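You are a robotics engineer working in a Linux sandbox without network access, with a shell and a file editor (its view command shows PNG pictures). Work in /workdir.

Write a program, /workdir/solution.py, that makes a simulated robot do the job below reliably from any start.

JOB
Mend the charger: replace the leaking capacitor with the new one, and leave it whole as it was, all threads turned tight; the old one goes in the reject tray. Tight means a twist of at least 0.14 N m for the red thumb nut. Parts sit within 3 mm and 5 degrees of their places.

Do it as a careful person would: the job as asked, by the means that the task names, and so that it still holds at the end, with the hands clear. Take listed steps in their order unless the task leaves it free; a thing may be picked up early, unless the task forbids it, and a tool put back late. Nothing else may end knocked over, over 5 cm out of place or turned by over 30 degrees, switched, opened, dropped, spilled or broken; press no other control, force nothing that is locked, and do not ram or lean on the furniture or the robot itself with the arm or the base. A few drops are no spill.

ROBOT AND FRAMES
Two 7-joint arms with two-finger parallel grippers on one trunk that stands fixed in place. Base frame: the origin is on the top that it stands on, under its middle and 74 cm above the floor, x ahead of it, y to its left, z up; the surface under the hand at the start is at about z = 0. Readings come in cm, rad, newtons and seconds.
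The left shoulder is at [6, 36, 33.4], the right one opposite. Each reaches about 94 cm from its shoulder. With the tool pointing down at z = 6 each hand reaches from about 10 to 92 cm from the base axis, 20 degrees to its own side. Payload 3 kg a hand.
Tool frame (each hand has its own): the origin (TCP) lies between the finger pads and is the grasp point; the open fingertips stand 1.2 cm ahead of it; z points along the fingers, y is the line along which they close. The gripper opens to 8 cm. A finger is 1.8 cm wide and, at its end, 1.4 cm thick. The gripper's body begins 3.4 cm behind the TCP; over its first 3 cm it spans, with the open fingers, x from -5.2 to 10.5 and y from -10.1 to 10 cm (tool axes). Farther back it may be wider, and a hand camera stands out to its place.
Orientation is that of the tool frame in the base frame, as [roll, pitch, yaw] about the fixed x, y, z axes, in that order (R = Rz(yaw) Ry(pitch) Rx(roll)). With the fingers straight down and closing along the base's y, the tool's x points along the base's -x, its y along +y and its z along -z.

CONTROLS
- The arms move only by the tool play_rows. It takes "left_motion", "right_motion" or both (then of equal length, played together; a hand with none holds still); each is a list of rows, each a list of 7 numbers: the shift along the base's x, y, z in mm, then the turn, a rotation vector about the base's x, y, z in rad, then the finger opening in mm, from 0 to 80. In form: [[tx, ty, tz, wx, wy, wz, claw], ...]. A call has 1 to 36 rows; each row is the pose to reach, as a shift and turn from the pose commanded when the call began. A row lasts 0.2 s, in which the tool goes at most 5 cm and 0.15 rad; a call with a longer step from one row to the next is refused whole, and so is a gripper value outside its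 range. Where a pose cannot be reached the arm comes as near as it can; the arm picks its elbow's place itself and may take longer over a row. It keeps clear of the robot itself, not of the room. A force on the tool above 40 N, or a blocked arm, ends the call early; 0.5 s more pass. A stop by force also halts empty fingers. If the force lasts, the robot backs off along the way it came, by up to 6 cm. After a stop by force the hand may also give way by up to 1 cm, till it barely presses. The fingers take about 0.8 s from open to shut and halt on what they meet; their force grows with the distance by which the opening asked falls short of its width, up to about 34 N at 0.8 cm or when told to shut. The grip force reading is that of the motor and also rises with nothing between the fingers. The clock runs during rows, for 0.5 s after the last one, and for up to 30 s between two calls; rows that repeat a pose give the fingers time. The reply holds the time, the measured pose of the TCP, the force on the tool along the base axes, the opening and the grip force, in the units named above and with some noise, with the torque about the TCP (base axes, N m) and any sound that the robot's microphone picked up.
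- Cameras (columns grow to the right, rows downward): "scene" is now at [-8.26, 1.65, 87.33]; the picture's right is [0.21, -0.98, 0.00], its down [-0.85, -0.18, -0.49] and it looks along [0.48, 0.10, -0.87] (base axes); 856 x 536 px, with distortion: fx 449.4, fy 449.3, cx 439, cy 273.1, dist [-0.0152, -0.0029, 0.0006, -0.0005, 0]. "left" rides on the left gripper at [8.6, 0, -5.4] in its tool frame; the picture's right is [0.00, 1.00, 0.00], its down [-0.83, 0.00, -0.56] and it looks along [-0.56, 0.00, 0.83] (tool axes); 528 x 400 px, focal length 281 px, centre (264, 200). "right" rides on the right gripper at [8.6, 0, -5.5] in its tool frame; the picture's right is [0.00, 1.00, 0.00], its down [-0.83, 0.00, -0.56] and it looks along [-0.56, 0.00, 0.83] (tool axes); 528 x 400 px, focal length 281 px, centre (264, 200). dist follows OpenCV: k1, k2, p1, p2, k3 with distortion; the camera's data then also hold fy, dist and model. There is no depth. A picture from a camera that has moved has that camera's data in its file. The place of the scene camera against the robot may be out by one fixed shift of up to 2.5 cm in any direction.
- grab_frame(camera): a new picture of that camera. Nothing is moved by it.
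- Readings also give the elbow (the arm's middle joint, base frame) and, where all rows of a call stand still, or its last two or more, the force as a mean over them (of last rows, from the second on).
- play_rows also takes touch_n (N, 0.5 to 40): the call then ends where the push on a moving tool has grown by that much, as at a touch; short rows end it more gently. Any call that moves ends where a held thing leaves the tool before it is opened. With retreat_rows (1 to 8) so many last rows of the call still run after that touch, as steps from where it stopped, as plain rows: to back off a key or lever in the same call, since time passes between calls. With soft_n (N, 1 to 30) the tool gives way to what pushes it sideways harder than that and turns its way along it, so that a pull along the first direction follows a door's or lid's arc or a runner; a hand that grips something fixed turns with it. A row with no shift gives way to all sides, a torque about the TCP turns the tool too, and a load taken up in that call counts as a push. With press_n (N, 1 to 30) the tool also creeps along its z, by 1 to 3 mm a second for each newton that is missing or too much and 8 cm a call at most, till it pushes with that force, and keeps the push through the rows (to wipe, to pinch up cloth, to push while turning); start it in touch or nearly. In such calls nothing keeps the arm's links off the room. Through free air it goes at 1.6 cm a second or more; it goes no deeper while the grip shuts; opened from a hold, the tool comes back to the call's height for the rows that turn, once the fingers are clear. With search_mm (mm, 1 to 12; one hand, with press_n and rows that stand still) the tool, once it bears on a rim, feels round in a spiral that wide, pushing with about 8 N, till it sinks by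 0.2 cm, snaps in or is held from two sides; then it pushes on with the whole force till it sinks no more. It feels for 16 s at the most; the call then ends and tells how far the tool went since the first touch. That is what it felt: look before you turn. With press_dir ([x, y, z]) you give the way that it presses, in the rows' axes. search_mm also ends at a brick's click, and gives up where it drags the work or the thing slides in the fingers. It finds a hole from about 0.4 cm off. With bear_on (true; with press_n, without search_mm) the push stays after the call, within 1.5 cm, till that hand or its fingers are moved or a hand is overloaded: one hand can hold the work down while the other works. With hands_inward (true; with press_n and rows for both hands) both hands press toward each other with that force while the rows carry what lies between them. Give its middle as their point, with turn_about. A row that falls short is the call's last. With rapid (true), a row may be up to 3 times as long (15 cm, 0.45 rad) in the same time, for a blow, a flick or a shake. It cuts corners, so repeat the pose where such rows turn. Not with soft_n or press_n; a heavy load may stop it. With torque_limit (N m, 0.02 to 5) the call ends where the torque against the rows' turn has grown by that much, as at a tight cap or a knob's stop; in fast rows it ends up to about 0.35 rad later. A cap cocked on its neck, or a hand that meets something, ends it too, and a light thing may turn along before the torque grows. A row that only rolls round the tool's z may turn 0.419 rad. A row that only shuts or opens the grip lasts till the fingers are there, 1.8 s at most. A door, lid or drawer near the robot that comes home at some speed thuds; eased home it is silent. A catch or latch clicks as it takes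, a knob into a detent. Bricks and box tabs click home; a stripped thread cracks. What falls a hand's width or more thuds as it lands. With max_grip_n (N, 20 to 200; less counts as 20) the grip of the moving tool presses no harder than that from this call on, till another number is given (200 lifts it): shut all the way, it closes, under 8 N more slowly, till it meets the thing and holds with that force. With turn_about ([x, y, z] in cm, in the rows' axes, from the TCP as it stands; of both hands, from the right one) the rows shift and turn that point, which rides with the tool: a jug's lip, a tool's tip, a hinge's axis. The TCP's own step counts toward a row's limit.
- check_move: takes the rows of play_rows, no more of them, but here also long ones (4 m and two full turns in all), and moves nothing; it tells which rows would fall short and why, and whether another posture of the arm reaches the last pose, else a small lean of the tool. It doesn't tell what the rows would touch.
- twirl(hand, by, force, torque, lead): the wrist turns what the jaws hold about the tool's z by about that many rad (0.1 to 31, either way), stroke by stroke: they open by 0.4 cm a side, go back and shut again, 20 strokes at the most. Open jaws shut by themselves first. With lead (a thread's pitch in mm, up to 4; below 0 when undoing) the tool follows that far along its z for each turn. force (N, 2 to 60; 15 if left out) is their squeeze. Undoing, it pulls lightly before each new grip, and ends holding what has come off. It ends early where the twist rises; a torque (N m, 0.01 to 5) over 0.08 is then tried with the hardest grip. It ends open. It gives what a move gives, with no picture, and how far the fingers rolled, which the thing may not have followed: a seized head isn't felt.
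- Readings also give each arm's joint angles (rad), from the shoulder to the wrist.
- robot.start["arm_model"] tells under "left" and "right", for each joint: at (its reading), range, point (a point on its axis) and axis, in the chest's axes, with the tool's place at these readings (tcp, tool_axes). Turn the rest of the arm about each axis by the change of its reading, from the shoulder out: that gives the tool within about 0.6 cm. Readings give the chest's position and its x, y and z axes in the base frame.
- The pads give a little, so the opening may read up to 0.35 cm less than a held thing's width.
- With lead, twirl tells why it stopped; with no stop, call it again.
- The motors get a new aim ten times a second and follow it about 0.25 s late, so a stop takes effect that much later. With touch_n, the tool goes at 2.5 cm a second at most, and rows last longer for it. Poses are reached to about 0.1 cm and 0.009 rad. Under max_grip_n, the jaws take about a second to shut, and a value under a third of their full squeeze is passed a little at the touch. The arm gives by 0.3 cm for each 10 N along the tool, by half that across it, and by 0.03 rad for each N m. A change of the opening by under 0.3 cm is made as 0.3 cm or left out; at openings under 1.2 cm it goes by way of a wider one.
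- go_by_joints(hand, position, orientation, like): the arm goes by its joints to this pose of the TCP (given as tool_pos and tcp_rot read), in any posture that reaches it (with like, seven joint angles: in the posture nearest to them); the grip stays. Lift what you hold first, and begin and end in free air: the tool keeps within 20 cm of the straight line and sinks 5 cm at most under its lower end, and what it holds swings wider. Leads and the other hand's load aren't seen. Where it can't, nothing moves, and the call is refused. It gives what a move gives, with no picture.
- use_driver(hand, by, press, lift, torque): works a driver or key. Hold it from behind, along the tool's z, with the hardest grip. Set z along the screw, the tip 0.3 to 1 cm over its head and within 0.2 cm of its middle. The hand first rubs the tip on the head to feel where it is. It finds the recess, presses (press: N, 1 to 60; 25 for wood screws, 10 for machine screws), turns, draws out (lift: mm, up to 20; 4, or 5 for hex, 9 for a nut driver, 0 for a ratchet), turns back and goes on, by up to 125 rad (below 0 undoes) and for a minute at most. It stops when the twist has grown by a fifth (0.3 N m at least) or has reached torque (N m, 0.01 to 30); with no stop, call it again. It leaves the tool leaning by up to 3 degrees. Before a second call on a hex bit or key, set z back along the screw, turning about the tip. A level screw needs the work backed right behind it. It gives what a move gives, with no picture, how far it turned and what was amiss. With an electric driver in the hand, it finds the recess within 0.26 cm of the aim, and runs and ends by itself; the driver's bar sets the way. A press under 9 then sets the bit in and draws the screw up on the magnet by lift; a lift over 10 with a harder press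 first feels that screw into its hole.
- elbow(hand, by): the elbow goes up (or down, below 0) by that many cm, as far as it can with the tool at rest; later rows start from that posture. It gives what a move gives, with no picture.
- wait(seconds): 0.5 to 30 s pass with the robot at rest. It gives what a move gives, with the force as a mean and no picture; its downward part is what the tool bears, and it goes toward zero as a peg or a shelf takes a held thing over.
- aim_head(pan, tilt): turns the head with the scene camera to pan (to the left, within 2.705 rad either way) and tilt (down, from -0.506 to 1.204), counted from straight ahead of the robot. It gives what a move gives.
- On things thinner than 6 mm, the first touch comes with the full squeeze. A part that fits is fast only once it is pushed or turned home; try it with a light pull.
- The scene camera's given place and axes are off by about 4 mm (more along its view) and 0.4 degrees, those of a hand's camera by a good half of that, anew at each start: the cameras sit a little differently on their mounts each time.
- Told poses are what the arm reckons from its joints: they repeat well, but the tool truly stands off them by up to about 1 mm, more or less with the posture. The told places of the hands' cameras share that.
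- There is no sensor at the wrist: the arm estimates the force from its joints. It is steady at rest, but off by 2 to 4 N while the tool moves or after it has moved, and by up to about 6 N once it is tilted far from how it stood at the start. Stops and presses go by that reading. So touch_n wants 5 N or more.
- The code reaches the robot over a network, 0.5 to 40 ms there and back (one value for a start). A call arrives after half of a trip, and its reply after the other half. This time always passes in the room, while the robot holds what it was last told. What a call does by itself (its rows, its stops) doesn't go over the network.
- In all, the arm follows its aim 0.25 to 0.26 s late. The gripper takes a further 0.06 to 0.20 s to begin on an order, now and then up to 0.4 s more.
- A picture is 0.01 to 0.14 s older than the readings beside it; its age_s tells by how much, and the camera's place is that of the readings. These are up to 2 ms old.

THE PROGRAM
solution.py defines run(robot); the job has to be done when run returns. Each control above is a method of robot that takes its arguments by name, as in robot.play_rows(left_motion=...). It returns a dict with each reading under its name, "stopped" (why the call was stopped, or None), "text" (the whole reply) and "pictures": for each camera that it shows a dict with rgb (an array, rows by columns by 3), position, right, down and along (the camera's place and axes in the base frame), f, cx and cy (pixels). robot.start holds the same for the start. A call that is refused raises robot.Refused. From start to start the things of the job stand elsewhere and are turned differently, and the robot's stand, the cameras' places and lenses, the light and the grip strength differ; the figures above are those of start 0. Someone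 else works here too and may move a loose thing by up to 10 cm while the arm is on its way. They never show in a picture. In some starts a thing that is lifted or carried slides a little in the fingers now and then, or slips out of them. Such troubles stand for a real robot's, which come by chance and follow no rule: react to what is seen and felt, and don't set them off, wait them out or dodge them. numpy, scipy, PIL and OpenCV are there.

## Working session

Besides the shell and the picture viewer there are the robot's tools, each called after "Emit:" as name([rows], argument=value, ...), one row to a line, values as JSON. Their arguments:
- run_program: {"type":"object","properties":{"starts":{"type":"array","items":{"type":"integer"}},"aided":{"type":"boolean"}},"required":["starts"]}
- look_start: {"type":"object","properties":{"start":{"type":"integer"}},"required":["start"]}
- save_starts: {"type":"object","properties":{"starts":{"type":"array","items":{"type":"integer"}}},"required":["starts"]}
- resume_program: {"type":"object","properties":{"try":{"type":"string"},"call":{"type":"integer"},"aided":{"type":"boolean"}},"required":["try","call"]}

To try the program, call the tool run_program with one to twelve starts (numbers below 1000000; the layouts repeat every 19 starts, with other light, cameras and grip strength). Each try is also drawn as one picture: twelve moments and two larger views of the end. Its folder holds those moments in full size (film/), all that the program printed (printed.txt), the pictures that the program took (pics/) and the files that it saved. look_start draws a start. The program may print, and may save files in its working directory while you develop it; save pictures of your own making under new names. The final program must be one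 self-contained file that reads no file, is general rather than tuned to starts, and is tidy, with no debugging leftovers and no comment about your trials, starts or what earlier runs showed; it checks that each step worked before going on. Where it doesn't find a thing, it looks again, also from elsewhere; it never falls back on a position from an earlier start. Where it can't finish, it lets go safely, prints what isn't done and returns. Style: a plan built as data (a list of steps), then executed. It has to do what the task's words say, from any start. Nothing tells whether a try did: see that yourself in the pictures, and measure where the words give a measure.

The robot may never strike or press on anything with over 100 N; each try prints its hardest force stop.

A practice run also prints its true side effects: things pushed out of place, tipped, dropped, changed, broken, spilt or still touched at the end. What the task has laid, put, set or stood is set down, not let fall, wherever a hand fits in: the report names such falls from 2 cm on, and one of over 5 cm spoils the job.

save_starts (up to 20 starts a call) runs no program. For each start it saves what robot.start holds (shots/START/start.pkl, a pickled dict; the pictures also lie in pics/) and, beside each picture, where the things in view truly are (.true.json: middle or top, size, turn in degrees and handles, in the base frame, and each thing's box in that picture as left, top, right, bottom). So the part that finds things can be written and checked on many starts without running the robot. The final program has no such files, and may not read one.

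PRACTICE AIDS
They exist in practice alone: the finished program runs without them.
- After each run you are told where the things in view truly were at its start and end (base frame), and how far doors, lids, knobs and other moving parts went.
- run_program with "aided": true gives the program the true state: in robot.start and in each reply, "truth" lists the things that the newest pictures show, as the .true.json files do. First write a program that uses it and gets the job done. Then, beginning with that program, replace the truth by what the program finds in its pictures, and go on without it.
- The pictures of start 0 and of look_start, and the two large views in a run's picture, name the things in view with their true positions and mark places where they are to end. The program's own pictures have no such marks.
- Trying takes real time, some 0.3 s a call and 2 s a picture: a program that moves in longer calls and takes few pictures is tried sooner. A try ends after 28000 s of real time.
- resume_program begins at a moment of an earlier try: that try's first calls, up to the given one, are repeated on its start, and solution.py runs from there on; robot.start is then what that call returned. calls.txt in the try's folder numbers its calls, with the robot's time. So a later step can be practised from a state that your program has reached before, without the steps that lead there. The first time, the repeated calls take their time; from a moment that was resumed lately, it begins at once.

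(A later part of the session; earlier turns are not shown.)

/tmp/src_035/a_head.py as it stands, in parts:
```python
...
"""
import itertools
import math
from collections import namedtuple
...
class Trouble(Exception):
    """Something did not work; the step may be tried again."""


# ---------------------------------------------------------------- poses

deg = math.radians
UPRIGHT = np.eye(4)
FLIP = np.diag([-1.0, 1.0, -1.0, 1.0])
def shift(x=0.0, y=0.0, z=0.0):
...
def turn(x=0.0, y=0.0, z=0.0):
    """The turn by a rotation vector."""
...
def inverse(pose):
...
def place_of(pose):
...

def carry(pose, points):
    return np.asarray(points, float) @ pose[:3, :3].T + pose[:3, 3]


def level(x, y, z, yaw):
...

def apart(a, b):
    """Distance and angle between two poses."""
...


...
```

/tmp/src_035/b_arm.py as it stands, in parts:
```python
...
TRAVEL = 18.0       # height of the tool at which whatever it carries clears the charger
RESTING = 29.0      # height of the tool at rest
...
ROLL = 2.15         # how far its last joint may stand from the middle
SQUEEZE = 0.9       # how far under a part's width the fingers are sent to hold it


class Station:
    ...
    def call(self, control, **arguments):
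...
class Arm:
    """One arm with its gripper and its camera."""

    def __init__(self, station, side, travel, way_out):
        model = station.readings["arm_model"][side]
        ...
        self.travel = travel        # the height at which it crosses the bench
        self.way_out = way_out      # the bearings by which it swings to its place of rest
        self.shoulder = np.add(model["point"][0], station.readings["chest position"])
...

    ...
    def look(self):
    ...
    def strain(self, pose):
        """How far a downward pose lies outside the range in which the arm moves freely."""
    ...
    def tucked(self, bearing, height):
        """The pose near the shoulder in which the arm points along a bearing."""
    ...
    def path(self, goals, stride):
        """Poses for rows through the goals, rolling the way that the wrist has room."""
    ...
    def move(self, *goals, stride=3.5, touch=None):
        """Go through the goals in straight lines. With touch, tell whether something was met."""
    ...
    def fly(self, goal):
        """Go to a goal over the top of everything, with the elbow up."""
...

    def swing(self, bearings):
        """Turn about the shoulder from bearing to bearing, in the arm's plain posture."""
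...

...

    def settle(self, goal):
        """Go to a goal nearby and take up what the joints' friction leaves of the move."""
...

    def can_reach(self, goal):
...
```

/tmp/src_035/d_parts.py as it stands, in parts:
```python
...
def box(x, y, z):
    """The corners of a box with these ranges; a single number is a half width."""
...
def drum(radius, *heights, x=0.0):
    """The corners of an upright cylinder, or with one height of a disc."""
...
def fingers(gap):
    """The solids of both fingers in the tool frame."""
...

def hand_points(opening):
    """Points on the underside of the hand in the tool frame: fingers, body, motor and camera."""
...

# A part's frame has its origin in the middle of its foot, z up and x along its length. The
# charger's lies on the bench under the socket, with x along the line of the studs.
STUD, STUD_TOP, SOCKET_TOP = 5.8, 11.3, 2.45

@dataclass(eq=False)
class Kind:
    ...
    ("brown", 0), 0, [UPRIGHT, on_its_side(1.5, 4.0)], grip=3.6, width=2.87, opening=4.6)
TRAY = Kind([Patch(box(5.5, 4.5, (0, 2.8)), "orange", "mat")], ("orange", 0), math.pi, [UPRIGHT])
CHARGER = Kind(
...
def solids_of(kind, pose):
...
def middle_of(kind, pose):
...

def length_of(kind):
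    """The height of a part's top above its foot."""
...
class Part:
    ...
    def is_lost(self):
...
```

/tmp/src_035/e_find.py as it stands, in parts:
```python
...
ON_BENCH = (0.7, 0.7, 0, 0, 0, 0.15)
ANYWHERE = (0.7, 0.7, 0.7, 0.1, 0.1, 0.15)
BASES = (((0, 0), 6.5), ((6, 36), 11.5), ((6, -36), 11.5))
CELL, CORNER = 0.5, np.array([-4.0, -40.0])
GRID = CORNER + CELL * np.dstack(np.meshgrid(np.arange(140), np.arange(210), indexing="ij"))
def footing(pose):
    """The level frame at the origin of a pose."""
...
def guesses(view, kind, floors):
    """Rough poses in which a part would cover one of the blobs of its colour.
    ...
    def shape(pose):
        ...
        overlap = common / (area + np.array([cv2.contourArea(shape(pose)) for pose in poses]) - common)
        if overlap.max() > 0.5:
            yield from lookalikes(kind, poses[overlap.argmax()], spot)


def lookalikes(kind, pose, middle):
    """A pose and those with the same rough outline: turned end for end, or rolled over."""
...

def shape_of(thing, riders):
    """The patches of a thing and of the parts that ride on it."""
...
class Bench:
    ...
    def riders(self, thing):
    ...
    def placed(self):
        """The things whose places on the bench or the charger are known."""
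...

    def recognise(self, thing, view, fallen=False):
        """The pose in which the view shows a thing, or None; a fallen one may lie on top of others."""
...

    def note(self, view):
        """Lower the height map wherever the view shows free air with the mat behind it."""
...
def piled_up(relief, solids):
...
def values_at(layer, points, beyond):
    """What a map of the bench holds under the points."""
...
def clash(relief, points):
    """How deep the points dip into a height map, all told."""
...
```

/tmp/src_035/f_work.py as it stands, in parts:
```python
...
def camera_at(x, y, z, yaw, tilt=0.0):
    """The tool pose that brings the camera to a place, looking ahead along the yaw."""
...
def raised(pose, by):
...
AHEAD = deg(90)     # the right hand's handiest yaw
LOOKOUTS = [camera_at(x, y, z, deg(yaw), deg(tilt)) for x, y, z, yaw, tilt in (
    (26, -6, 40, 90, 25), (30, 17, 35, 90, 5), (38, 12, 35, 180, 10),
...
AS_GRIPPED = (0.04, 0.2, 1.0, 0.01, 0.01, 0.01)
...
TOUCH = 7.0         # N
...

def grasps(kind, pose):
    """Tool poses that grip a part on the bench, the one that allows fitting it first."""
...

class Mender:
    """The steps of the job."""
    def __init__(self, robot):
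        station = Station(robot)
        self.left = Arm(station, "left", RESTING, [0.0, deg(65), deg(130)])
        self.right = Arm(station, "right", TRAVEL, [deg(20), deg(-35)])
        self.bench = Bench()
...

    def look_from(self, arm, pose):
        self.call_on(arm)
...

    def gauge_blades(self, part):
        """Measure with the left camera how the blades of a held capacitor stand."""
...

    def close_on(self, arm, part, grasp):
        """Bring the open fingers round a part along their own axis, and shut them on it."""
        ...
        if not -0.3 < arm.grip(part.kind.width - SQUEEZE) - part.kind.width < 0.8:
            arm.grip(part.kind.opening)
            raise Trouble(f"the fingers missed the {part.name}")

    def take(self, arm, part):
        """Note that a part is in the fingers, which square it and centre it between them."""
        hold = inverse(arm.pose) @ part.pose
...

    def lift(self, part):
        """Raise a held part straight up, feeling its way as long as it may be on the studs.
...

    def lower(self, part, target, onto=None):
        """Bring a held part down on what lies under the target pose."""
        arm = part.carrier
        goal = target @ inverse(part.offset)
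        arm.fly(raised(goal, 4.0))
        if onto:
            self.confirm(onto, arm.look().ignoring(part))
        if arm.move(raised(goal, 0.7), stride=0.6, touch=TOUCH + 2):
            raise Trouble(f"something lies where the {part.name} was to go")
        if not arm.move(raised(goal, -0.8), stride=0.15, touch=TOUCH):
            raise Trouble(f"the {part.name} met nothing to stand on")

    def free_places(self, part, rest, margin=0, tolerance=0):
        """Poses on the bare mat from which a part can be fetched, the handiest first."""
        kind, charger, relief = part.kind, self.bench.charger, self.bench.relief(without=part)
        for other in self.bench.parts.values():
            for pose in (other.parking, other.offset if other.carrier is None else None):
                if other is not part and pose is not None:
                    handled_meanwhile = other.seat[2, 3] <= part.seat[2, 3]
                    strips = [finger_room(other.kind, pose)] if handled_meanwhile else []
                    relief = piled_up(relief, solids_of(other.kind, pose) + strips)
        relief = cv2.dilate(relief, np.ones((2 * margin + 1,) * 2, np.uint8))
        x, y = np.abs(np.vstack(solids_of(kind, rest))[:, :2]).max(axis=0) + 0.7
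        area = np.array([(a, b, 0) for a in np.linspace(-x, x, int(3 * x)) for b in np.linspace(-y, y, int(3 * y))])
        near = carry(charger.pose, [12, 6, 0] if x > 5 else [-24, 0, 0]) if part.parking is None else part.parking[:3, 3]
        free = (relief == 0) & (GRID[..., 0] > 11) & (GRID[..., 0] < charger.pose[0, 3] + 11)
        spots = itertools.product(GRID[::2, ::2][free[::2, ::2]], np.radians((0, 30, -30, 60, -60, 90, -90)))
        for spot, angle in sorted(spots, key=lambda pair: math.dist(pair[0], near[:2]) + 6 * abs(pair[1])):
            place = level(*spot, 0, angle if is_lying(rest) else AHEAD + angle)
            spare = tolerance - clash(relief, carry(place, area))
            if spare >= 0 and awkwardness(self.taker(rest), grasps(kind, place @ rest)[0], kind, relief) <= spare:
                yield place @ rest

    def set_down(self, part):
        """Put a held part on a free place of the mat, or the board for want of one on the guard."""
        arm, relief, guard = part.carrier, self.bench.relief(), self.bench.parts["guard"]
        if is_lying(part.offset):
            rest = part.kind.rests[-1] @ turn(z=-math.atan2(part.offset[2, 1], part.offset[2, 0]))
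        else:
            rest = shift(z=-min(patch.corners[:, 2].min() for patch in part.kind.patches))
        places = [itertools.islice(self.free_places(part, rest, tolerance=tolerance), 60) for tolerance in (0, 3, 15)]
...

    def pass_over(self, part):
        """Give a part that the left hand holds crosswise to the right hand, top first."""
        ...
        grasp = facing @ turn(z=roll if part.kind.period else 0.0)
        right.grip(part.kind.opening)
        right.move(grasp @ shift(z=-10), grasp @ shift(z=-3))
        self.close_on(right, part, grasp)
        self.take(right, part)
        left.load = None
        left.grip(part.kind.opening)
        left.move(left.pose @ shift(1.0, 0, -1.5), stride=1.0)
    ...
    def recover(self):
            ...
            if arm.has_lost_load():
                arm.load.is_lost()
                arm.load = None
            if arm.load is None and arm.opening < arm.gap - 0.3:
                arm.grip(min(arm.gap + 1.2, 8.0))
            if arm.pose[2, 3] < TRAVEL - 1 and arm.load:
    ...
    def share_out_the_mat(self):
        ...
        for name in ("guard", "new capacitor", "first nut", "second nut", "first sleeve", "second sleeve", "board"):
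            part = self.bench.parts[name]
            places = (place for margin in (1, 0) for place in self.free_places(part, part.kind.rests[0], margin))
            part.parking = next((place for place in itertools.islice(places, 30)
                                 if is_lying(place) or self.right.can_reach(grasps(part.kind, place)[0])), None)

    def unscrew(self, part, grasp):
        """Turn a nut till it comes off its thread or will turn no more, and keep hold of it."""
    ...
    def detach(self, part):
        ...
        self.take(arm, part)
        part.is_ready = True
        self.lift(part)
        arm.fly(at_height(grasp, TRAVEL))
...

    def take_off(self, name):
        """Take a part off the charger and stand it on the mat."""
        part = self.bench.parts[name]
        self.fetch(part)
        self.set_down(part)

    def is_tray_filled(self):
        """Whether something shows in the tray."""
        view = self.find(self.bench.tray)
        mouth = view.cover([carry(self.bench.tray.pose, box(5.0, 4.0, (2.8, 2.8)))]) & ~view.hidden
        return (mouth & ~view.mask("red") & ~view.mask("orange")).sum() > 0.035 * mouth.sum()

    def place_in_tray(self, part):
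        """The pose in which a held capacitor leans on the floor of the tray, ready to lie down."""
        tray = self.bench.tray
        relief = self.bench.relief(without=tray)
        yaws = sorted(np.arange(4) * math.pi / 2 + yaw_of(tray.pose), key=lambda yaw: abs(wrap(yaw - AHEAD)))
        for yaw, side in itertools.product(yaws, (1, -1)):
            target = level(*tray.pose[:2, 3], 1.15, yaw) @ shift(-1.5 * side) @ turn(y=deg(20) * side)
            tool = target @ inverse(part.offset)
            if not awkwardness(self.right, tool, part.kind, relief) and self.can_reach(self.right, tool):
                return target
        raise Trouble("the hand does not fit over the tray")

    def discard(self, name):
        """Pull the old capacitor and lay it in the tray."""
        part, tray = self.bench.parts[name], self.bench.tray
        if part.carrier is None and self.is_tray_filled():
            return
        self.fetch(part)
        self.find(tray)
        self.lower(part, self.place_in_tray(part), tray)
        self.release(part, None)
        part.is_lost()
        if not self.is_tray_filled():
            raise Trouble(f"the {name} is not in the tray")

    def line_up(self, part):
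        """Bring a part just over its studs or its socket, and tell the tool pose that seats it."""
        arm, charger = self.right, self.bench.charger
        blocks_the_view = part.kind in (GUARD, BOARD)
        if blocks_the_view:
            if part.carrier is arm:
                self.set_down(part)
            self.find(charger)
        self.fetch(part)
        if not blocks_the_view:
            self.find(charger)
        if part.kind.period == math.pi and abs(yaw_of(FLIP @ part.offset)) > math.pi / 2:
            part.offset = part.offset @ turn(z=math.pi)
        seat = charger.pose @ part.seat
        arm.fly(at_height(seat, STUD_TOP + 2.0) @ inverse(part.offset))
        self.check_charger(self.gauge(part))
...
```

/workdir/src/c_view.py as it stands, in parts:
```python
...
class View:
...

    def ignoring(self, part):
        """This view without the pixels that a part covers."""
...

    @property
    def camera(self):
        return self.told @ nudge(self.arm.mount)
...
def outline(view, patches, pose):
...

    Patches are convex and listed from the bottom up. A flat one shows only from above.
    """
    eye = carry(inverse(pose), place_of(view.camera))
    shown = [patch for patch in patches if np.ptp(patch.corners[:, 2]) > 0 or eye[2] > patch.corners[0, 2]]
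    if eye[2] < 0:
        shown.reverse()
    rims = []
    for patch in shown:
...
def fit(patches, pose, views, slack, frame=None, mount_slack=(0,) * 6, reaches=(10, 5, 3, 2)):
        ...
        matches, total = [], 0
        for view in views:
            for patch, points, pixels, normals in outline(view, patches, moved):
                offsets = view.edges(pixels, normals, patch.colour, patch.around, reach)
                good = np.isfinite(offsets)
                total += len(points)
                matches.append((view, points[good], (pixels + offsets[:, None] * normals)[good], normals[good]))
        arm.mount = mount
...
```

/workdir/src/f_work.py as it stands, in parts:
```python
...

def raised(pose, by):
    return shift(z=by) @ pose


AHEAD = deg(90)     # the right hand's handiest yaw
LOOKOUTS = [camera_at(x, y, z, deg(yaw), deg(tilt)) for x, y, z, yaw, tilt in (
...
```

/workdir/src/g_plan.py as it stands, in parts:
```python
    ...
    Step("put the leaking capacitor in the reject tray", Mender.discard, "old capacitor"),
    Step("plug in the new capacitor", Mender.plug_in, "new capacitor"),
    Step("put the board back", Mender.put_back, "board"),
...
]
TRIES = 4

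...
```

```bash
cd /workdir; cat dev/ed.py; python3 - <<'E'
import re
def sub(f,a,b):
    s=open(f).read(); assert s.count(a)==1,(f,a,s.count(a)); open(f,'w').write(s.replace(a,b))
def between(f,a,b,new):
    s=open(f).read(); i=s.index(a); j=s.index(b,i) if b else len(s); open(f,'w').write(s[:i]+new+s[j:])

A='src/a_head.py'
sub(A,'import itertools\n','import copy\nimport itertools\n')
sub(A,'''    """Something did not work; the step may be tried again."""
''','''    """Something did not work; the step may be tried again."""


class Astray(Trouble):
    """A thing is out of sight or out of reach."""
''')
sub(A,'''def carry(pose, points):''','''def tilt_of(pose):
    return math.acos(np.clip(pose[2, 2], -1, 1))


def carry(pose, points):''')
sub(A,'''def apart(a, b):''','''def raised(pose, by):
    return shift(z=by) @ pose


def apart(a, b):''')

B='src/b_arm.py'
sub(B,'''SQUEEZE = 0.9       # how far under a part's width the fingers are sent to hold it
''','''SQUEEZE = 0.9       # how far under a part's width the fingers are sent to hold it
PLAY = 1.5          # how much wider than a part they stand on the way to it
''')
sub(B,'''    def __init__(self, station, side, travel, way_out):''','''    def __init__(self, station, side, travel, front, way_out):''')
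sub(B,'''        self.way_out = way_out ''','''        self.front = front          # a bearing along which it has room to stretch
        self.way_out = way_out ''')
between(B,'    def swing(self, bearings):','    def settle(self, goal):','''    def go_by_joints(self, pose, bearing, bends):
        """Go to a pose in the arm's plain posture, with its shoulder, elbow and wrist bent about so."""
        shoulder, elbow, wrist = bends
        self.station.call("go_by_joints", hand=self.side, position=place_of(pose).tolist(),
                          orientation=Rotation.from_matrix(pose[:3, :3]).as_euler("xyz").tolist(),
                          like=[-self.outward * bearing, shoulder, 0, elbow, 0, wrist, 0])

    def swing(self, bearings):
        """Turn about the shoulder from bearing to bearing."""
        for bearing in bearings:
            self.go_by_joints(self.tucked(bearing, RESTING), bearing, (-0.6, 2.7, 1.0))

    def untwist(self):
        """Roll the upper arm back if it has rolled over; it has room for that while it stands upright."""
        if abs(self.read("joint angles")[2]) > 1.5:
            pose = level(*self.shoulder[:2], 37, self.front) @ shift(52) @ FLIP
            self.fly(pose)
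            self.go_by_joints(pose, self.front, (-0.15, 2.1, 1.15))

    def is_resting(self):
        return apart(self.pose, self.tucked(self.way_out[-1], RESTING))[0] < 2

    def retire(self):
        """Go to the place of rest, out of the other arm's way."""
        if not self.is_resting():
            for _ in range(2):
                self.untwist()
                self.fly(self.tucked(self.way_out[0], RESTING))
            self.swing(self.way_out)

    def wake(self):
        """Get ready to move over the bench."""
        if self.is_resting():
            self.swing(self.way_out[-2::-1])
        self.untwist()

''')

C='src/c_view.py'
between(C,'    def ignoring(self, part):','    @property\n    def camera','''    def ignoring(self, solids, margin=7):
        """This view without the pixels that some solids cover."""
        view = copy.copy(self)
        grown = cv2.dilate(self.cover(solids).view(np.uint8), np.ones((2 * margin + 1,) * 2, np.uint8))
        view.hidden = self.hidden | (grown > 0)
        return view

''')

D='src/d_parts.py'
between(D,'def hand_points(opening):',"# A part's frame",'''def points(xs, ys, z):
    return [(x, y, z) for x in xs for y in ys]


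# Points on the hand in the tool frame: the undersides of its body, motor and camera, and its wrist.
HAND_BODY = np.array(
    points((-2.1, -1.0, 0, 1.0, 2.1), np.linspace(-10.2, 10.2, 19), -3.2)
    + points((-5.3, -4.3, -3.3), (-1.7, -0.8, 0, 0.8, 1.7), -4.3)
    + points(np.linspace(7.4, 11.4, 5), (-1.5, -0.7, 0, 0.7, 1.5), -4.7)
    + points((-2.1, 2.1), np.linspace(-9, 9, 7), -9.0)
    + list(drum(4.5, -14.0, -21.0)[::4]))


def hand_points(opening):
    """Points on the whole hand, with the fingers."""
    return np.vstack([HAND_BODY] + [
        points((-0.9, 0, 0.9), (-opening / 2 - out, opening / 2 + out), z)
        for out, z in ((0.0, 1.2), (0.7, 1.2), (1.4, 1.2), (2.6, -1.0), (3.9, -2.2))])


''')
between(D,'@dataclass(eq=False)','TRAY = Kind','''# A place where the fingers can take a part, their gap on it, and whether they close along its length.
Pinch = namedtuple("Pinch", "spot width lengthwise", defaults=(False,))


@dataclass(eq=False)
class Kind:
    """The shape of a part and how it is handled."""

    patches: list
    mark: tuple             # the colour by which it is spotted, and the patch that has it
    period: float           # the turn about z after which it looks the same; 0 if any will do
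    rests: list             # the poses in which it can lie on the bench, the one for parking it first
    pinches: tuple = ()     # the first is the one for taking it off and fitting it
    is_round: bool = False  # whether it is a cylinder, with its length along z

    @property
    def grip(self):
        return self.pinches[0].spot[2]

    @property
    def width(self):
        return self.pinches[0].width


def on_its_side(radius, length):
    return shift(z=radius) @ turn(y=deg(90)) @ shift(z=-length / 2)


def along_axis(width, heights, length):
    """The pinches of a cylinder: across it at these heights, and from end to end."""
    return *(Pinch((0, 0, z), width) for z in heights), Pinch((0, 0, min(length, 4.0) / 2), length, True)


NUT = Kind(
    [Patch(drum(0.71, 0, 0.45), "red"), Patch(drum(1.08, 0.45, 1.36), "red"), Patch(drum(0.26, 1.37), "darker"),
     Patch(drum(0.26, -0.01), "darker")],
    ("red", 1), 0, [UPRIGHT, on_its_side(1.0, 1.36), shift(z=0.6) @ turn(y=deg(57)), shift(z=1.36) @ FLIP],
    along_axis(2.1, (1.45, 0.9), 1.36), is_round=True)
GUARD = Kind(
    [Patch(box(7.4, sides, (0, 1.6)), "steel blue") for sides in ((-2.74, -2.54), (2.54, 2.74))]
    + [Patch(box(7.4, 2.74, (1.45, 1.6)), "steel blue")],
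    ("steel blue", 2), math.pi, [UPRIGHT], tuple(Pinch((x, 0, 1.65), 5.45) for x in (0, -2.5, 2.5, -5, 5)))
SLEEVE = Kind(
    [Patch(drum(0.75, 0, 3.2), "beige"), Patch(drum(0.285, 3.21), "darker")],
    ("beige", 0), 0, [UPRIGHT, on_its_side(0.75, 3.2)], along_axis(1.43, (2.2, 3.3, 0.5), 3.2), is_round=True)
BOARD = Kind(
    [Patch(box(7.19, 2.39, (0, 0.16)), "green")]
    + [Patch(drum(0.9, 0.17, x=x), "beige", "green") for x in (-STUD, STUD)]
    + [Patch(box((-3.79, -2.97), 1.32, (0.16, 1.16)), "red"), Patch(box(2.04, 1.49, (0.16, 2.41)), "darker")],
    ("green", 0), 2 * math.pi, [UPRIGHT], (Pinch((0, 0, 1.8), 2.95), Pinch((0, 0, 2.7), 4.08, True)))
BLADES = [Patch(box(0.4, (y - 0.06, y + 0.06), (-0.7, 0)), "lighter") for y in (-0.6, 0.6)]
BLADE_TIPS = [Patch(box(0.44, (y - 0.07, y + 0.07), (-0.7, -0.69)), "lighter") for y in (-0.6, 0.6)]
BLADE_END = BLADE_TIPS + [Patch(drum(1.45, 0.5, 3.95)), Patch(drum(1.43, 0, 0.1), "any")]
BARREL = [Patch(drum(1.445, 0, 3.92), "any")]
CAPACITOR_RESTS = [on_its_side(1.5, 4.0), UPRIGHT, shift(z=3.95) @ FLIP]
CAPACITOR_PINCHES = along_axis(2.87, (3.6, 2.0, 0.7), 4.7)
NEW_CAPACITOR = Kind(
    BLADES + [Patch(drum(1.46, 0, 3.92), "blue")],
    ("blue", 2), math.pi, CAPACITOR_RESTS, CAPACITOR_PINCHES, is_round=True)
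OLD_CAPACITOR = Kind(
    [Patch(drum(1.45, 0, 3.95), "brown")],
    ("brown", 0), 0, CAPACITOR_RESTS, CAPACITOR_PINCHES, is_round=True)
''')
between(D,'def length_of(kind):',None,'''def lowest(kind, pose):
    return np.vstack(solids_of(kind, pose))[:, 2].min()


def length_of(kind):
    """The height of a part's top above its foot."""
    return max(patch.corners[:, 2].max() for patch in kind.patches)


def is_lying(pose):
    return abs(pose[2, 2]) < 0.7


def heading_of(kind, pose):
    """The direction on the bench in which a part's length lies, or its x if it stands on end."""
    x, y, _ = pose[:3, 2 if kind.is_round and abs(pose[2, 2]) < 0.97 else 0]
    return math.atan2(y, x)


class Part:
    """A thing of the job and what is known of where it is.

    It rides on a carrier (the charger or an arm) or else lies on the bench. offset is its pose on
    the carrier or on the bench, and None while that is not known.
    """

    def __init__(self, name, kind, seat=None):
        self.name, self.kind, self.seat = name, kind, seat
        self.carrier, self.offset = None, None
        self.parking = None     # the pose on the bench that is kept free for it
        self.last_seen = None   # its pose when it was last lost from sight or from the fingers
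        self.missed = []        # the tool poses that have failed to take it where it lies

    @property
    def pose(self):
        return self.offset if self.carrier is None else self.carrier.pose @ self.offset

    @property
    def solids(self):
        return solids_of(self.kind, self.pose)

    @property
    def middle(self):
        return middle_of(self.kind, self.pose)

    def lose(self):
        self.last_seen, self.carrier, self.offset = self.pose, None, None

    def rides_on(self, carrier, pose):
        self.carrier = carrier
        self.offset = pose if carrier is None else inverse(carrier.pose) @ pose
''')

sub(C,'''    Patches are convex and listed from the bottom up. A flat one shows only from above.
    """
    eye = carry(inverse(pose), place_of(view.camera))
    shown = [patch for patch in patches if np.ptp(patch.corners[:, 2]) > 0 or eye[2] > patch.corners[0, 2]]
    if eye[2] < 0:
        shown.reverse()
''','''    Patches are convex and listed from the bottom up. A flat one shows only from above, or from
    below if it lies under the part's foot.
    """
    eye = carry(inverse(pose), place_of(view.camera))
    solid = [patch for patch in patches if np.ptp(patch.corners[:, 2]) > 0]
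    shown = [patch for patch in patches if np.ptp(patch.corners[:, 2]) > 0 or eye[2] / patch.corners[0, 2] > 1]
    if eye[2] < 0:
        shown.sort(key=lambda patch: -patch.corners[:, 2].mean())
''')
sub(C,"    solid = [patch for patch in patches if np.ptp(patch.corners[:, 2]) > 0]\n","")
E
grep -n "points" src/c_view.py src/e_find.py | head -30
```

```text
def sub(p,*pairs):
    p='/workdir/'+p; s=open(p).read()
    for a,b in pairs:
        assert a in s,(p,a); s=s.replace(a,b)
    open(p,'w').write(s)
def between(p,a,b,new):
    p='/workdir/'+p; s=open(p).read(); i=s.index(a); j=s.index(b,i+1) if b else len(s); open(p,'w').write(s[:i]+new+s[j:])
src/c_view.py:68:    def project(self, points, camera=None):
src/c_view.py:69:        """Pixels of points in the base frame; those behind the camera land far outside."""
src/c_view.py:70:        local = carry(inverse(self.camera if camera is None else camera), points)
src/c_view.py:138:    """For each patch, points on its visible outline (part frame), their pixels and outward normals.
src/c_view.py:157:        points = corners[side] * (1 - part) + corners[side + 1] * part
src/c_view.py:158:        pixels = view.project(carry(pose, points))
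src/c_view.py:167:            yield patch, points[keep], pixels[keep], normals[keep]
src/c_view.py:194:            ((view.project(carry(moved, points), view.told @ nudge(sitting)) - edge) * normals).sum(axis=1)
src/c_view.py:195:            for view, points, edge, normals in matches])
src/c_view.py:202:            for patch, points, pixels, normals in outline(view, patches, moved):
src/c_view.py:205:                total += len(points)
src/c_view.py:206:                matches.append((view, points[good], (pixels + offsets[:, None] * normals)[good], normals[good]))
src/e_find.py:158:def values_at(layer, points, beyond):
src/e_find.py:159:    """What a map of the bench holds under the points."""
src/e_find.py:160:    cells = ((points[:, :2] - CORNER) / CELL).round().astype(int)
src/e_find.py:165:def clash(relief, points):
src/e_find.py:166:    """How deep the points dip into a height map, all told."""
src/e_find.py:167:    return np.maximum(values_at(relief, points, beyond=30) - np.maximum(points[:, 2], 0), 0).sum()
```

```bash
cd /workdir; python3 - <<'E'
import sys; sys.path.insert(0,'dev')
from ed import *
sub('src/c_view.py',("        shown.sort(key=lambda patch: -patch.corners[:, 2].mean())\n","        shown.reverse()\n"))
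sub('src/b_arm.py',('''            for _ in range(2):
                self.untwist()
                self.fly(self.tucked(self.way_out[0], RESTING))
''','''            self.untwist()
            self.fly(self.tucked(self.way_out[0], RESTING))
'''))
sub('src/d_parts.py',('def points(xs','def lattice(xs'),('    points((-2.1, -1.0','    lattice((-2.1, -1.0'),('+ points(','+ lattice('),('        points((-0.9','        lattice((-0.9'),
('''def along_axis(width, heights, length):
    """The pinches of a cylinder: across it at these heights, and from end to end."""
    return *(Pinch((0, 0, z), width) for z in heights), Pinch((0, 0, min(length, 4.0) / 2), length, True)
''','''def round_pinches(width, heights, foot, top):
    """The pinches of a cylinder: across it at these heights, and from end to end."""
    return *(Pinch((0, 0, z), width) for z in heights), Pinch((0, 0, (foot + top) / 2), top - foot, True)
'''),
('''    [Patch(drum(0.71, 0, 0.45), "red"), Patch(drum(1.08, 0.45, 1.36), "red"), Patch(drum(0.26, 1.37), "darker"),
     Patch(drum(0.26, -0.01), "darker")],
    ("red", 1),''','''    [Patch(drum(0.26, -0.01), "darker"), Patch(drum(0.71, 0, 0.45), "red"), Patch(drum(1.08, 0.45, 1.36), "red"),
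     Patch(drum(0.26, 1.37), "darker")],
    ("red", 2),'''),
('along_axis(2.1, (1.45, 0.9), 1.36)','round_pinches(2.1, (1.45, 0.9), 0, 1.36)'),
('along_axis(1.43, (2.2, 3.3, 0.5), 3.2), is_round=True)','\n    round_pinches(1.43, (2.2, 3.3, 0.5), 0, 3.2), is_round=True)'),('3.2)], \n','3.2)],\n'),
('along_axis(2.87, (3.6, 2.0, 0.7), 4.7)','round_pinches(2.87, (3.6, 2.0, 0.7), -0.7, 3.92)'))

E_='src/e_find.py'
sub(E_,('ANYWHERE = (0.7, 0.7, 0.7, 0.1, 0.1, 0.15)\nBASES = (((0, 0), 6.5),','ANYWHERE = (0.7, 0.7, 0.7, 0.2, 0.2, 0.2)\nBASES = (((0, 0), 5.0),'),
('''        if overlap.max() > 0.5:
            yield from lookalikes(kind, poses[overlap.argmax()], spot)
''','''        if overlap.max() > 0.45:
            yield from lookalikes(kind, poses[overlap.argmax()])
'''))
between(E_,'def lookalikes(','def shape_of(','''def lookalikes(kind, pose):
    """A pose and those with the same rough outline: turned end for end, or rolled over."""
    middle = middle_of(kind, pose)
    ends = [pose, shift(*middle) @ turn(z=math.pi) @ shift(*-middle) @ pose]
    if is_lying(pose):
        return [end @ turn(z=deg(roll)) for end in ends for roll in range(0, 180 if kind.period else 1, 45)]
    return ends if kind.period > math.pi else ends[:1]


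''')
between(E_,'    def recognise(self','    def note(self','''    def fits(self, thing, poses, views, slack, **options):
        """Fits of a thing to the views from each of the poses, the best first; none sinks into the bench."""
        patches = shape_of(thing, self.riders(thing))
        fits = (fit(patches, pose, views, slack, footing(pose), **options) for pose in poses)
        return sorted((found for found in fits if found.support and lowest(thing.kind, found.pose) > -0.3),
                      key=lambda found: -found.merit)

    def without_doubles(self, thing, view):
        """A view without what other things show of the colour by which this one is spotted."""
        return view.ignoring([carry(other.pose, patch.corners) for other in self.placed() if other is not thing
                              for patch in other.kind.patches if patch.colour == thing.kind.mark[0]], margin=3)

    def sightings(self, thing, views, near=None):
        """The poses in which the views may show a thing, the likeliest first. A part may have fallen anywhere."""
        views = [self.without_doubles(thing, view) for view in views]
        is_part = thing.seat is not None
        floors = self.floors() if is_part else [(0.0, np.ones(GRID.shape[:2], bool))]
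        poses = [pose for view in views for pose in guesses(view, thing.kind, floors)
                 if near is None or math.dist(middle_of(thing.kind, pose)[:2], near[:2]) < 6]
        return self.fits(thing, poses, views, ANYWHERE if is_part else ON_BENCH, reaches=(14, 8, 4, 3, 2))

    def follow(self, thing, view):
        """Tell whether a view shows a thing about where it is known to be, and note its exact pose."""
        fits = self.fits(thing, lookalikes(thing.kind, thing.pose), [view], ON_BENCH, reaches=(14, 8, 4, 2))
        is_there = bool(fits) and fits[0].support > 0.6
        if is_there:
            thing.offset = fits[0].pose
        return is_there

    def follow_round(self, part, view):
        """Follow the loose parts beside a part, which may have been pushed along with it."""
        for other in self.parts.values():
            if other.is_loose and 0 < math.dist(other.middle, part.middle) < 8 and not self.follow(other, view):
                fits = self.sightings(other, [view], near=other.middle)
                other.offset = fits[0].pose if fits and fits[0].support > 0.7 else other.offset

''')
between(E_,'def clash(relief',None,'''def dips(relief, points):
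    """How deep each point dips into a height map."""
    return np.maximum(values_at(relief, points, beyond=30) - np.maximum(points[:, 2], 0), 0)
''')
sub('src/d_parts.py',('''    def lose(self):''','''    @property
    def is_loose(self):
        """Whether it lies by itself at a known place."""
        return self.carrier is None and self.offset is not None

    def lose(self):'''))
open('src/e_grasp.py','w').write('''

# ---------------------------------------------------------------- grasps

# How the tool may lean about the line along which it closes; beyond, its camera or motor meets the bench.
LEANS = [turn(y=deg(lean)) @ FLIP for lean in sorted(range(-25, 46, 5), key=abs)]
TOPPLING = deg(22)  # the tilt from which a part that is let go still settles upright
FIT, PASS, MOVE = "fit it", "pass it over", "move it"

Grasp = namedtuple("Grasp", "arm tool width use")


def gripping(kind, pose, spot, yaw, lean=0.0, aside=0.0):
    """The tool pose at a spot of a loose part, high enough for the fingertips to clear what it lies on."""
    x, y, z = carry(pose, spot) + [0, 0, 0.2 * is_lying(pose)]
    least = lowest(kind, pose) + 1.2 * math.cos(lean) + 0.9 * abs(math.sin(lean)) + 0.25
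    return level(x, y, max(z, least), yaw) @ shift(aside) @ turn(y=lean) @ FLIP


def is_passed_over(kind, pose):
    """Whether a part that lies so is best taken by the left hand and handed to the right."""
    return kind in (NEW_CAPACITOR, SLEEVE) and abs(pose[2, 2]) < 0.2


def proper_grasp(kind, pose):
    """The tool pose that leads to fitting a loose part with the least ado."""
    heading = heading_of(kind, pose)
    if is_passed_over(kind, pose):
        return gripping(kind, pose, min(pinch.spot for pinch in kind.pinches), heading)
    return gripping(kind, pose, kind.pinches[0].spot, heading, deg(45) * is_lying(pose))


def all_grasps(kind, pose):
    """Tool poses that grip a loose part, each with the fingers' gap and whether it is the grip for fitting."""
    heading, on_end = heading_of(kind, pose), kind.is_round and abs(pose[2, 2]) > 0.97
    for pinch, angle, lean, aside in itertools.product(
            kind.pinches, range(0, 360, 30 if on_end else 180), (0, 25, -25, 45), (0, 0.5, -0.5)):
        if not (on_end and pinch.lengthwise):
            yaw = heading + deg(angle + 90 * pinch.lengthwise)
            is_plain = pinch is kind.pinches[0] and lean == aside == 0 and (on_end or angle == 0)
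            yield (gripping(kind, pose, pinch.spot, yaw, deg(lean), aside), pinch.width,
                   is_plain and tilt_of(pose) < deg(5) and kind is not NEW_CAPACITOR)


def least_tilt(hold):
    """How near to upright the hand can bring a part that it holds so."""
    return min(tilt_of(lean @ hold) for lean in LEANS)


def grounded(kind, pose):
    """The pose shifted so that the part touches the bench with its middle over the origin."""
    return shift(*-middle_of(kind, pose)[:2], -lowest(kind, pose)) @ pose


def landing(kind, hold):
    """The pose over the origin in which a part that is held so is let go, and the one that it comes to rest in."""
    poses, rest = [lean @ hold for lean in LEANS], kind.rests[0]
    if is_lying(rest) or (kind.is_round and least_tilt(hold) > TOPPLING):
        pose, rest = min(poses, key=lambda pose: round(abs(pose[2, 2]), 1)), next(filter(is_lying, kind.rests))
    else:
        pose = min(poses, key=tilt_of)
    heading = 0.0 if kind.is_round and not is_lying(rest) else heading_of(kind, pose)
    return grounded(kind, turn(z=-heading) @ pose), rest


def awkwardness(arm, tool, width, relief):
    """How badly a tool pose suits an arm and its open hand; zero if there is room all round."""
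    return arm.strain(tool) + dips(relief, carry(tool, hand_points(width + PLAY))).sum()


def finger_room(kind, pose):
    """The strip of mat where the fingers go round a part."""
    return carry(proper_grasp(kind, pose), box(0.7, (kind.width + PLAY) / 2 + 1.5, (0, 0))) * [1, 1, 0]
''')

F='src/f_work.py'
sub(F,('''def raised(pose, by):
    return shift(z=by) @ pose


''',''),
('Arm(station, "left", RESTING, [0.0','Arm(station, "left", RESTING, deg(-15), [0.0'),('Arm(station, "right", TRAVEL, [deg','Arm(station, "right", TRAVEL, deg(35), [deg'))
between(F,'def grasps(kind','class Mender','')
between(F,'    def look_from(','    def gauge_blades(','''    def look(self, arm):
        """A view beyond what the hand holds."""
        return arm.look().ignoring(arm.load.solids if arm.load else [])

    def look_from(self, arm, pose):
        self.call_on(arm)
        arm.fly(pose)
        view = self.look(arm)
        self.bench.note(view)
        return view

    def views_of(self, spot, back):
        """Views of a spot from several sides, each from so far back, taken as they are asked for."""
        for arm, angle in itertools.product((self.right, self.left), (0, 60, -60, 30, -30, 90, -90, 120, -120)):
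            yaw = deg(angle) + (AHEAD if arm is self.right else 0.0)
            pose = level(*spot[:2], 0, yaw) @ camera_at(-back, 0, TRAVEL + 5.5, 0)
            if not arm.strain(pose) and self.can_reach(arm, pose):
                yield self.look_from(arm, pose)

    def lookouts(self, thing):
        """Views for a search, first of the place where a thing was lost and then of the whole bench."""
        if thing.last_seen is not None:
            yield from itertools.islice(self.views_of(place_of(thing.last_seen), 8.0), 3)
        yield from (self.look_from(self.right, pose) for pose in LOOKOUTS if self.can_reach(self.right, pose))

    def search(self, thing):
        """Look for a thing whose place is not known, going close to whatever may be it; return the last view."""
        examined = []
        for lookout in self.lookouts(thing):
            for sighting in self.bench.sightings(thing, [lookout]):
                spot = middle_of(thing.kind, sighting.pose)
                if sighting.support > 0.4 and all(math.dist(spot[:2], other[:2]) > 3 for other in examined):
                    examined.append(spot)
                    view = self.examine(thing, spot)
                    if view:
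                        return view
        raise Astray(f"the {thing.name} is nowhere to be seen")

    def examine(self, thing, spot):
        """Measure from two sides how a thing lies at a spot; return the last view if it is truly there."""
        earlier = []
        for view in itertools.islice(self.views_of(spot, 5.0 + radius_of(thing.kind)), 3):
            for other in earlier:
                fits = self.bench.sightings(thing, [other, view], near=spot) if other.arm is view.arm else []
                if fits and fits[0].support > 0.55:
                    thing.is_found_at(fits[0].pose)
                    return view
            earlier.append(view)
        return None

    def find(self, thing):
        """Measure from close by where a thing lies, searching for it if it has gone; return the last view."""
        if thing.offset is not None:
            for view in itertools.islice(self.views_of(thing.middle, 3.0 + radius_of(thing.kind)), 2):
                if self.bench.follow(thing, view):
                    return view
            thing.lose()
        return self.search(thing)

    def confirm(self, thing, view):
        """The pose in which a view shows a thing that should not have moved since it was found."""
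        fits = self.bench.fits(thing, [thing.pose], [view], ON_BENCH, reaches=(20, 10, 5, 2))
        if not fits or fits[0].support < 0.3 or np.greater(apart(thing.pose, fits[0].pose), (1.0, 0.35)).any():
            raise Trouble(f"the {thing.name} is not where it was")
        return fits[0].pose

    def gauge(self, part):
        """Measure how a part sits in the right hand, where it may have slid; return the view beyond it."""
        view, patches = self.right.look(), BARREL if part.kind is NEW_CAPACITOR else part.kind.patches
        slack = {NUT: AS_GRIPPED, SLEEVE: AS_GRIPPED, NEW_CAPACITOR: PASSED_OVER}.get(part.kind, SWAYING)
        for slack in (slack, SWAYING):
            found = max((fit(patches, raised(part.pose, -slid), [view], slack, self.right.pose, reaches=(14, 8, 4, 2))
                         for slid in (0, 0.7, 1.4, -0.5)), key=lambda found: found.support)
            if found.support > 0.55:
                break
        if found.support < 0.4:
            raise Trouble(f"the {part.name} was not seen in the fingers")
        part.rides_on(self.right, found.pose)
        return view.ignoring(part.solids)

''')
between(F,'    def close_on(','    def lift(','''    def hover(self, arm, tool, part):
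        """Fly to a place over a tool pose from which the hand can feel its way down, and look."""
        depth = dips(self.bench.relief(without=part), carry(tool, hand_points(arm.opening))).max()
        arm.fly(raised(tool, np.clip(TRAVEL - tool[2, 3], 4.0, 4.0 + depth)))

    def close_on(self, arm, part, tool, width):
        """Bring the open fingers round a part and shut them on it."""
        if arm.move(tool @ shift(z=-0.3), stride=0.6, touch=TOUCH + 2):
            raise Trouble(f"the fingers met something on their way to the {part.name}")
        arm.settle(tool)
        if not -0.3 < arm.grip(width - SQUEEZE) - width < 0.8:
            arm.grip(width + PLAY)
            raise Trouble(f"the fingers missed the {part.name}")

    def take(self, arm, part):
        """Note that a part is in the fingers, which square it and centre it between them."""
        hold = inverse(arm.pose) @ part.pose
        closing = hold[1, :3]
        face = unit(closing * [1, 1, 0] if part.kind.is_round and abs(closing[2]) < 0.7 else closing.round())
        hold = turn(*np.cross(hold[:3, :3] @ face, [0, 1, 0])) @ hold
        part.carrier, part.offset, arm.load = arm, shift(y=-middle_of(part.kind, hold)[1]) @ hold, part

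    def release(self, part, carrier):
        """Let go of a part, which then rides on the carrier, and draw the hand back."""
        arm = part.carrier
        part.rides_on(carrier, part.pose)
        arm.load = None
        arm.grip(arm.opening + SQUEEZE + PLAY)
        arm.move(arm.pose @ shift(z=-3.0), stride=1.5)

    def choose_grasp(self, part, detour):
        """The handiest grasp of a loose part; detour is the cost of one that only serves to move it."""
        kind, relief = part.kind, self.bench.relief(without=part)
        own = piled_up(np.zeros_like(relief), part.solids)
        grasps = [Grasp(arm, tool, width, FIT if fits and arm is self.right else MOVE)
                  for tool, width, fits in all_grasps(kind, part.pose) for arm in (self.right, self.left)]
        if is_passed_over(kind, part.pose):
            grasps.append(Grasp(self.left, proper_grasp(kind, part.pose), kind.width, PASS))

        def cost(arm, tool, width, use):
            total = 3 * (awkwardness(arm, tool, width, relief) + dips(own, carry(tool, HAND_BODY)).sum())
            total += 10 * sum(np.less(apart(tool, missed), (1.5, 0.3)).all() for missed in part.missed)
            if use is MOVE:
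                tilt = 0.0 if is_lying(kind.rests[0]) else least_tilt(inverse(tool) @ part.pose)
                total += detour + 15 * tilt + 2 * tilt_of(tool @ FLIP) + math.dist(tool[:2, 3], part.middle[:2])
            return total

        ranking = sorted(((cost(*grasp), grasp) for grasp in grasps),
                         key=lambda pair: (pair[0] // 5, pair[1].arm is self.left, pair[0]))
        for price, grasp in ranking[:80]:
            if price < 150 and self.can_reach(grasp.arm, grasp.tool):
                return grasp
        raise Astray(f"neither hand can get at the {part.name}")

    def pick_up(self, part, detour=10):
        """Lift a loose part, after a last look that it is still there; tell what the grasp is good for."""
        self.bench.follow_round(part, self.find(part))
        arm, tool, width, use = self.choose_grasp(part, detour)
        part.missed.append(tool)
        arm.grip(width + PLAY)
        self.hover(arm, tool, part)
        pose = self.confirm(part, arm.look())
        tool, part.offset = pose @ inverse(part.pose) @ tool, pose
        self.close_on(arm, part, tool, width)
        part.missed.clear()
        self.take(arm, part)
        self.lift(part)
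        return use

''')
between(F,'    def lower(','    def pass_over(','''    def lower(self, part, target, onto=None):
        """Bring a held part down on what lies under the target pose; it may have slid in the fingers."""
        arm = part.carrier
        goal = target @ inverse(part.offset)
        self.hover(arm, goal, part)
        if onto:
            self.confirm(onto, self.look(arm))
        if arm.move(raised(goal, 2.0), stride=0.6, touch=TOUCH + 2):
            raise Trouble(f"something lies where the {part.name} was to go")
        if not arm.move(raised(goal, -0.8), stride=0.15, touch=TOUCH):
            raise Trouble(f"the {part.name} met nothing to stand on")

    def free_places(self, part, rest, margin=0, tolerance=0):
        """Level frames on the bare mat from which a part that rests so can be fetched, the handiest first."""
        kind, charger, relief = part.kind, self.bench.charger, self.bench.relief(without=part)
        for other in self.bench.parts.values():
            for pose in (other.parking, other.offset if other.is_loose else None):
                if other is not part and pose is not None:
                    handled_meanwhile = other.seat[2, 3] <= part.seat[2, 3]
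                    strips = [finger_room(other.kind, pose)] if handled_meanwhile else []
                    relief = piled_up(relief, solids_of(other.kind, pose) + strips)
        relief = cv2.dilate(relief, np.ones((2 * margin + 1,) * 2, np.uint8))
        x, y = np.abs(np.vstack(solids_of(kind, rest))[:, :2]).max(axis=0) + 0.7
        area = np.array(lattice(np.linspace(-x, x, int(3 * x)), np.linspace(-y, y, int(3 * y)), 0))
        near = carry(charger.pose, [12, 6, 0] if x > 5 else [-24, 0, 0]) if part.parking is None else part.parking[:3, 3]
        free = (relief == 0) & (GRID[..., 0] > 11) & (GRID[..., 0] < charger.pose[0, 3] + 11)
        arm, yaw = (self.left, 0.0) if is_passed_over(kind, rest) else (self.right, AHEAD)
        tool = proper_grasp(kind, rest)
        spots = itertools.product(GRID[::2, ::2][free[::2, ::2]], np.radians((0, 30, -30, 60, -60, 90, -90)))
        for spot, angle in sorted(spots, key=lambda pair: math.dist(pair[0], near[:2]) + 6 * abs(pair[1])):
            place = level(*spot, 0, yaw + angle)
            spare = tolerance - dips(relief, carry(place, area)).sum()
            if spare >= 0 and awkwardness(arm, place @ tool, kind.width, relief) <= spare:
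                yield place

    def choose_place(self, part, pose, rest):
        """A free place where a held part can be let go in this pose; for want of one, the board goes on the guard."""
        arm, relief, guard = part.carrier, self.bench.relief(), self.bench.parts["guard"]
        for tolerance in (0, 3, 15):
            places = self.free_places(part, rest, tolerance=tolerance)
            if part.kind is BOARD and guard.is_loose:
                places = itertools.chain(places, [raised(guard.pose, length_of(GUARD))])
            tools = ((place, place @ pose @ inverse(part.offset)) for place in places)
            handy = (pair for pair in tools if awkwardness(arm, pair[1], arm.opening + SQUEEZE, relief) <= tolerance)
            for place, tool in itertools.islice(handy, 40):
                if self.can_reach(arm, tool):
                    return place
        raise Trouble(f"there is no room for the {part.name}")

    def set_down(self, part):
        """Put a held part on a free place, upright if it will stand, and see how it has come to rest."""
        arm, (pose, rest) = part.carrier, landing(part.kind, part.offset)
        place = self.choose_place(part, pose, rest)
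        self.lower(part, place @ pose, onto=self.bench.parts["guard"] if place[2, 3] > 1 else None)
        self.release(part, None)
        part.offset = place @ rest
        if not self.bench.follow(part, arm.look()):
            self.find(part)

    def get_hold_of(self, part):
        """Get a part into either hand, from wherever it is."""
        if part.carrier is self.bench.charger:
            self.detach(part)
        elif part.carrier is None:
            self.pick_up(part)

    def fetch(self, part):
        """Get a loose part into the right hand, held as it is needed for fitting."""
        for detour in (10, 40, 40, 40):
            use = self.pick_up(part, detour)
            if use is PASS:
                self.pass_over(part)
            if use is not MOVE:
                return
            self.set_down(part)
        raise Trouble(f"the {part.name} cannot be taken the right way")

''')
sub(F,('''        right.grip(part.kind.opening)
        right.move(grasp @ shift(z=-10), grasp @ shift(z=-3))
        self.close_on(right, part, grasp)''','''        right.grip(part.kind.width + PLAY)
        right.move(grasp @ shift(z=-10), grasp @ shift(z=-3))
        self.close_on(right, part, grasp, part.kind.width)'''),
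('left.grip(part.kind.opening)','left.grip(part.kind.width + PLAY)'),
('arm.load.is_lost()','arm.load.lose()'),
('arm.grip(min(arm.gap + 1.2, 8.0))','arm.grip(min(arm.gap + PLAY, 8.0))'),
('''            for view in views:
                if thing.offset is None:
                    thing.offset = self.bench.recognise(thing, view)
            if thing.offset is None:
                self.search(thing)
''','''            fits = (found for view in views for found in self.bench.sightings(thing, [view]))
            thing.offset = next((found.pose for found in fits if found.support > 0.5), None)
            if thing.offset is None:
                self.search(thing)
'''),
('''            part = self.bench.parts[name]
            places = (place for margin in (1, 0) for place in self.free_places(part, part.kind.rests[0], margin))
            part.parking = next((place for place in itertools.islice(places, 30)
                                 if is_lying(place) or self.right.can_reach(grasps(part.kind, place)[0])), None)
''','''            part = self.bench.parts[name]
            rest = part.kind.rests[0]
            poses = (place @ rest for margin in (1, 0) for place in self.free_places(part, rest, margin))
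            part.parking = next((pose for pose in itertools.islice(poses, 30)
                                 if is_lying(pose) or self.right.can_reach(proper_grasp(part.kind, pose))), None)
'''),
('''                    arm.grip(part.kind.opening)
                    self.close_on(arm, part, raised(grasp, THREAD))''','''                    arm.grip(part.kind.width + PLAY)
                    self.close_on(arm, part, raised(grasp, THREAD), part.kind.width)'''),
('''        arm.grip(part.kind.opening)
        arm.fly(at_height(grasp, STUD_TOP + 3))
        self.check_charger(arm.look())
        self.close_on(arm, part, grasp)
''','''        arm.grip(part.kind.width + PLAY)
        arm.fly(at_height(grasp, STUD_TOP + 3))
        self.check_charger(arm.look())
        self.close_on(arm, part, grasp, part.kind.width)
'''),('''        part.is_ready = True
''',''),
('''        arm.grip(part.kind.opening)
        rolled = 0.0''','''        arm.grip(part.kind.width + PLAY)
        rolled = 0.0'''))
between(F,'    def take_off(','    def is_tray_filled','''    def take_off(self, name):
        """Take a part off the charger and put it on the mat; a small one that has gone astray can wait."""
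        part = self.bench.parts[name]
        try:
            self.get_hold_of(part)
        except Astray as trouble:
            if part.carrier is not None or not part.kind.is_round:
                raise
            print(f"For now {trouble}.")
        else:
            self.set_down(part)

    def gather(self):
        """Fetch from the bare charger, or from wherever else, the parts that went astray."""
        for part in self.bench.parts.values():
            if part.kind in (NUT, SLEEVE) and not (part.is_loose and lowest(part.kind, part.pose) < 0.5):
                self.get_hold_of(part)
                self.set_down(part)

''')
between(F,'    def place_in_tray(','        seat = charger.pose @ part.seat\n','''    def place_in_tray(self, part):
        """The pose in which a held capacitor lies on the floor of the tray, or leans on it ready to lie down."""
        arm, tray, relief = part.carrier, self.bench.tray, self.bench.relief()
        yaws = sorted(np.arange(4) * math.pi / 2 + yaw_of(tray.pose), key=lambda yaw: abs(wrap(yaw - AHEAD)))
        poses = [grounded(part.kind, lean @ part.offset) for lean in LEANS]
        poses = [shift(*-pose[:2, 3] - 1.5 * unit(pose[:2, 2])) @ pose for pose in poses if abs(pose[2, 2]) < 0.95]
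        targets = [level(*tray.pose[:2, 3], 0.5, yaw) @ pose for yaw in yaws for pose in poses[:4]]
        for target in sorted(targets, key=lambda target: awkwardness(
                arm, target @ inverse(part.offset), arm.opening + SQUEEZE, relief)):
            if self.can_reach(arm, target @ inverse(part.offset)):
                return target
        raise Trouble("the hand does not get to the tray")

    def discard(self, name):
        """Pull the old capacitor and lay it in the tray."""
        part, tray = self.bench.parts[name], self.bench.tray
        if self.is_tray_filled() and part.carrier is None:
            return
        self.get_hold_of(part)
        self.lower(part, self.place_in_tray(part), onto=tray)
        self.release(part, None)
        part.lose()
        if not self.is_tray_filled():
            raise Trouble(f"the {name} is not in the tray")

    def line_up(self, part):
        """Bring a part just over its studs or its socket, and tell the tool pose that seats it."""
        arm, charger = self.right, self.bench.charger
        if part.carrier is not None:
            self.get_hold_of(part)
            self.set_down(part)
        self.find(charger)
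        self.fetch(part)
        spin = yaw_of(FLIP @ part.offset)
        part.offset = part.offset @ turn(z=(wrap(spin, part.kind.period) if part.kind.period else 0.0) - spin)
''')
sub('src/d_parts.py',('''def is_lying(pose):''','''def radius_of(kind):
    """How far a part that stands upright reaches out from its middle."""
    corners = np.vstack(solids_of(kind, UPRIGHT)) - middle_of(kind, UPRIGHT)
    return np.linalg.norm(corners[:, :2], axis=1).max()


def is_lying(pose):'''),
('''    def rides_on(''','''    def is_found_at(self, pose):
        """Note a new pose; a guard, which looks the same from both ends, is taken to have turned little."""
        turned = self.last_seen is not None and abs(wrap(yaw_of(pose) - yaw_of(self.last_seen))) > math.pi / 2
        self.offset = pose @ turn(z=math.pi) if turned and self.kind is GUARD else pose

    def rides_on('''))
sub('src/g_plan.py',('''    Step("plug in''','''    Step("gather what has gone astray", Mender.gather),
    Step("plug in'''),('TRIES = 4','TRIES = 6'))
E
./build.sh && python3 -m pyflakes solution.py; grep -n "opening\b" src/f_work.py
```

```text
143:        depth = dips(self.bench.relief(without=part), carry(tool, hand_points(arm.opening))).max()
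168:        arm.grip(arm.opening + SQUEEZE + PLAY)
271:            handy = (pair for pair in tools if awkwardness(arm, pair[1], arm.opening + SQUEEZE, relief) <= tolerance)
342:            if arm.load is None and arm.opening < arm.gap - 0.3:
462:                arm, target @ inverse(part.offset), arm.opening + SQUEEZE, relief)):
python3.13: No module named pyflakes
```

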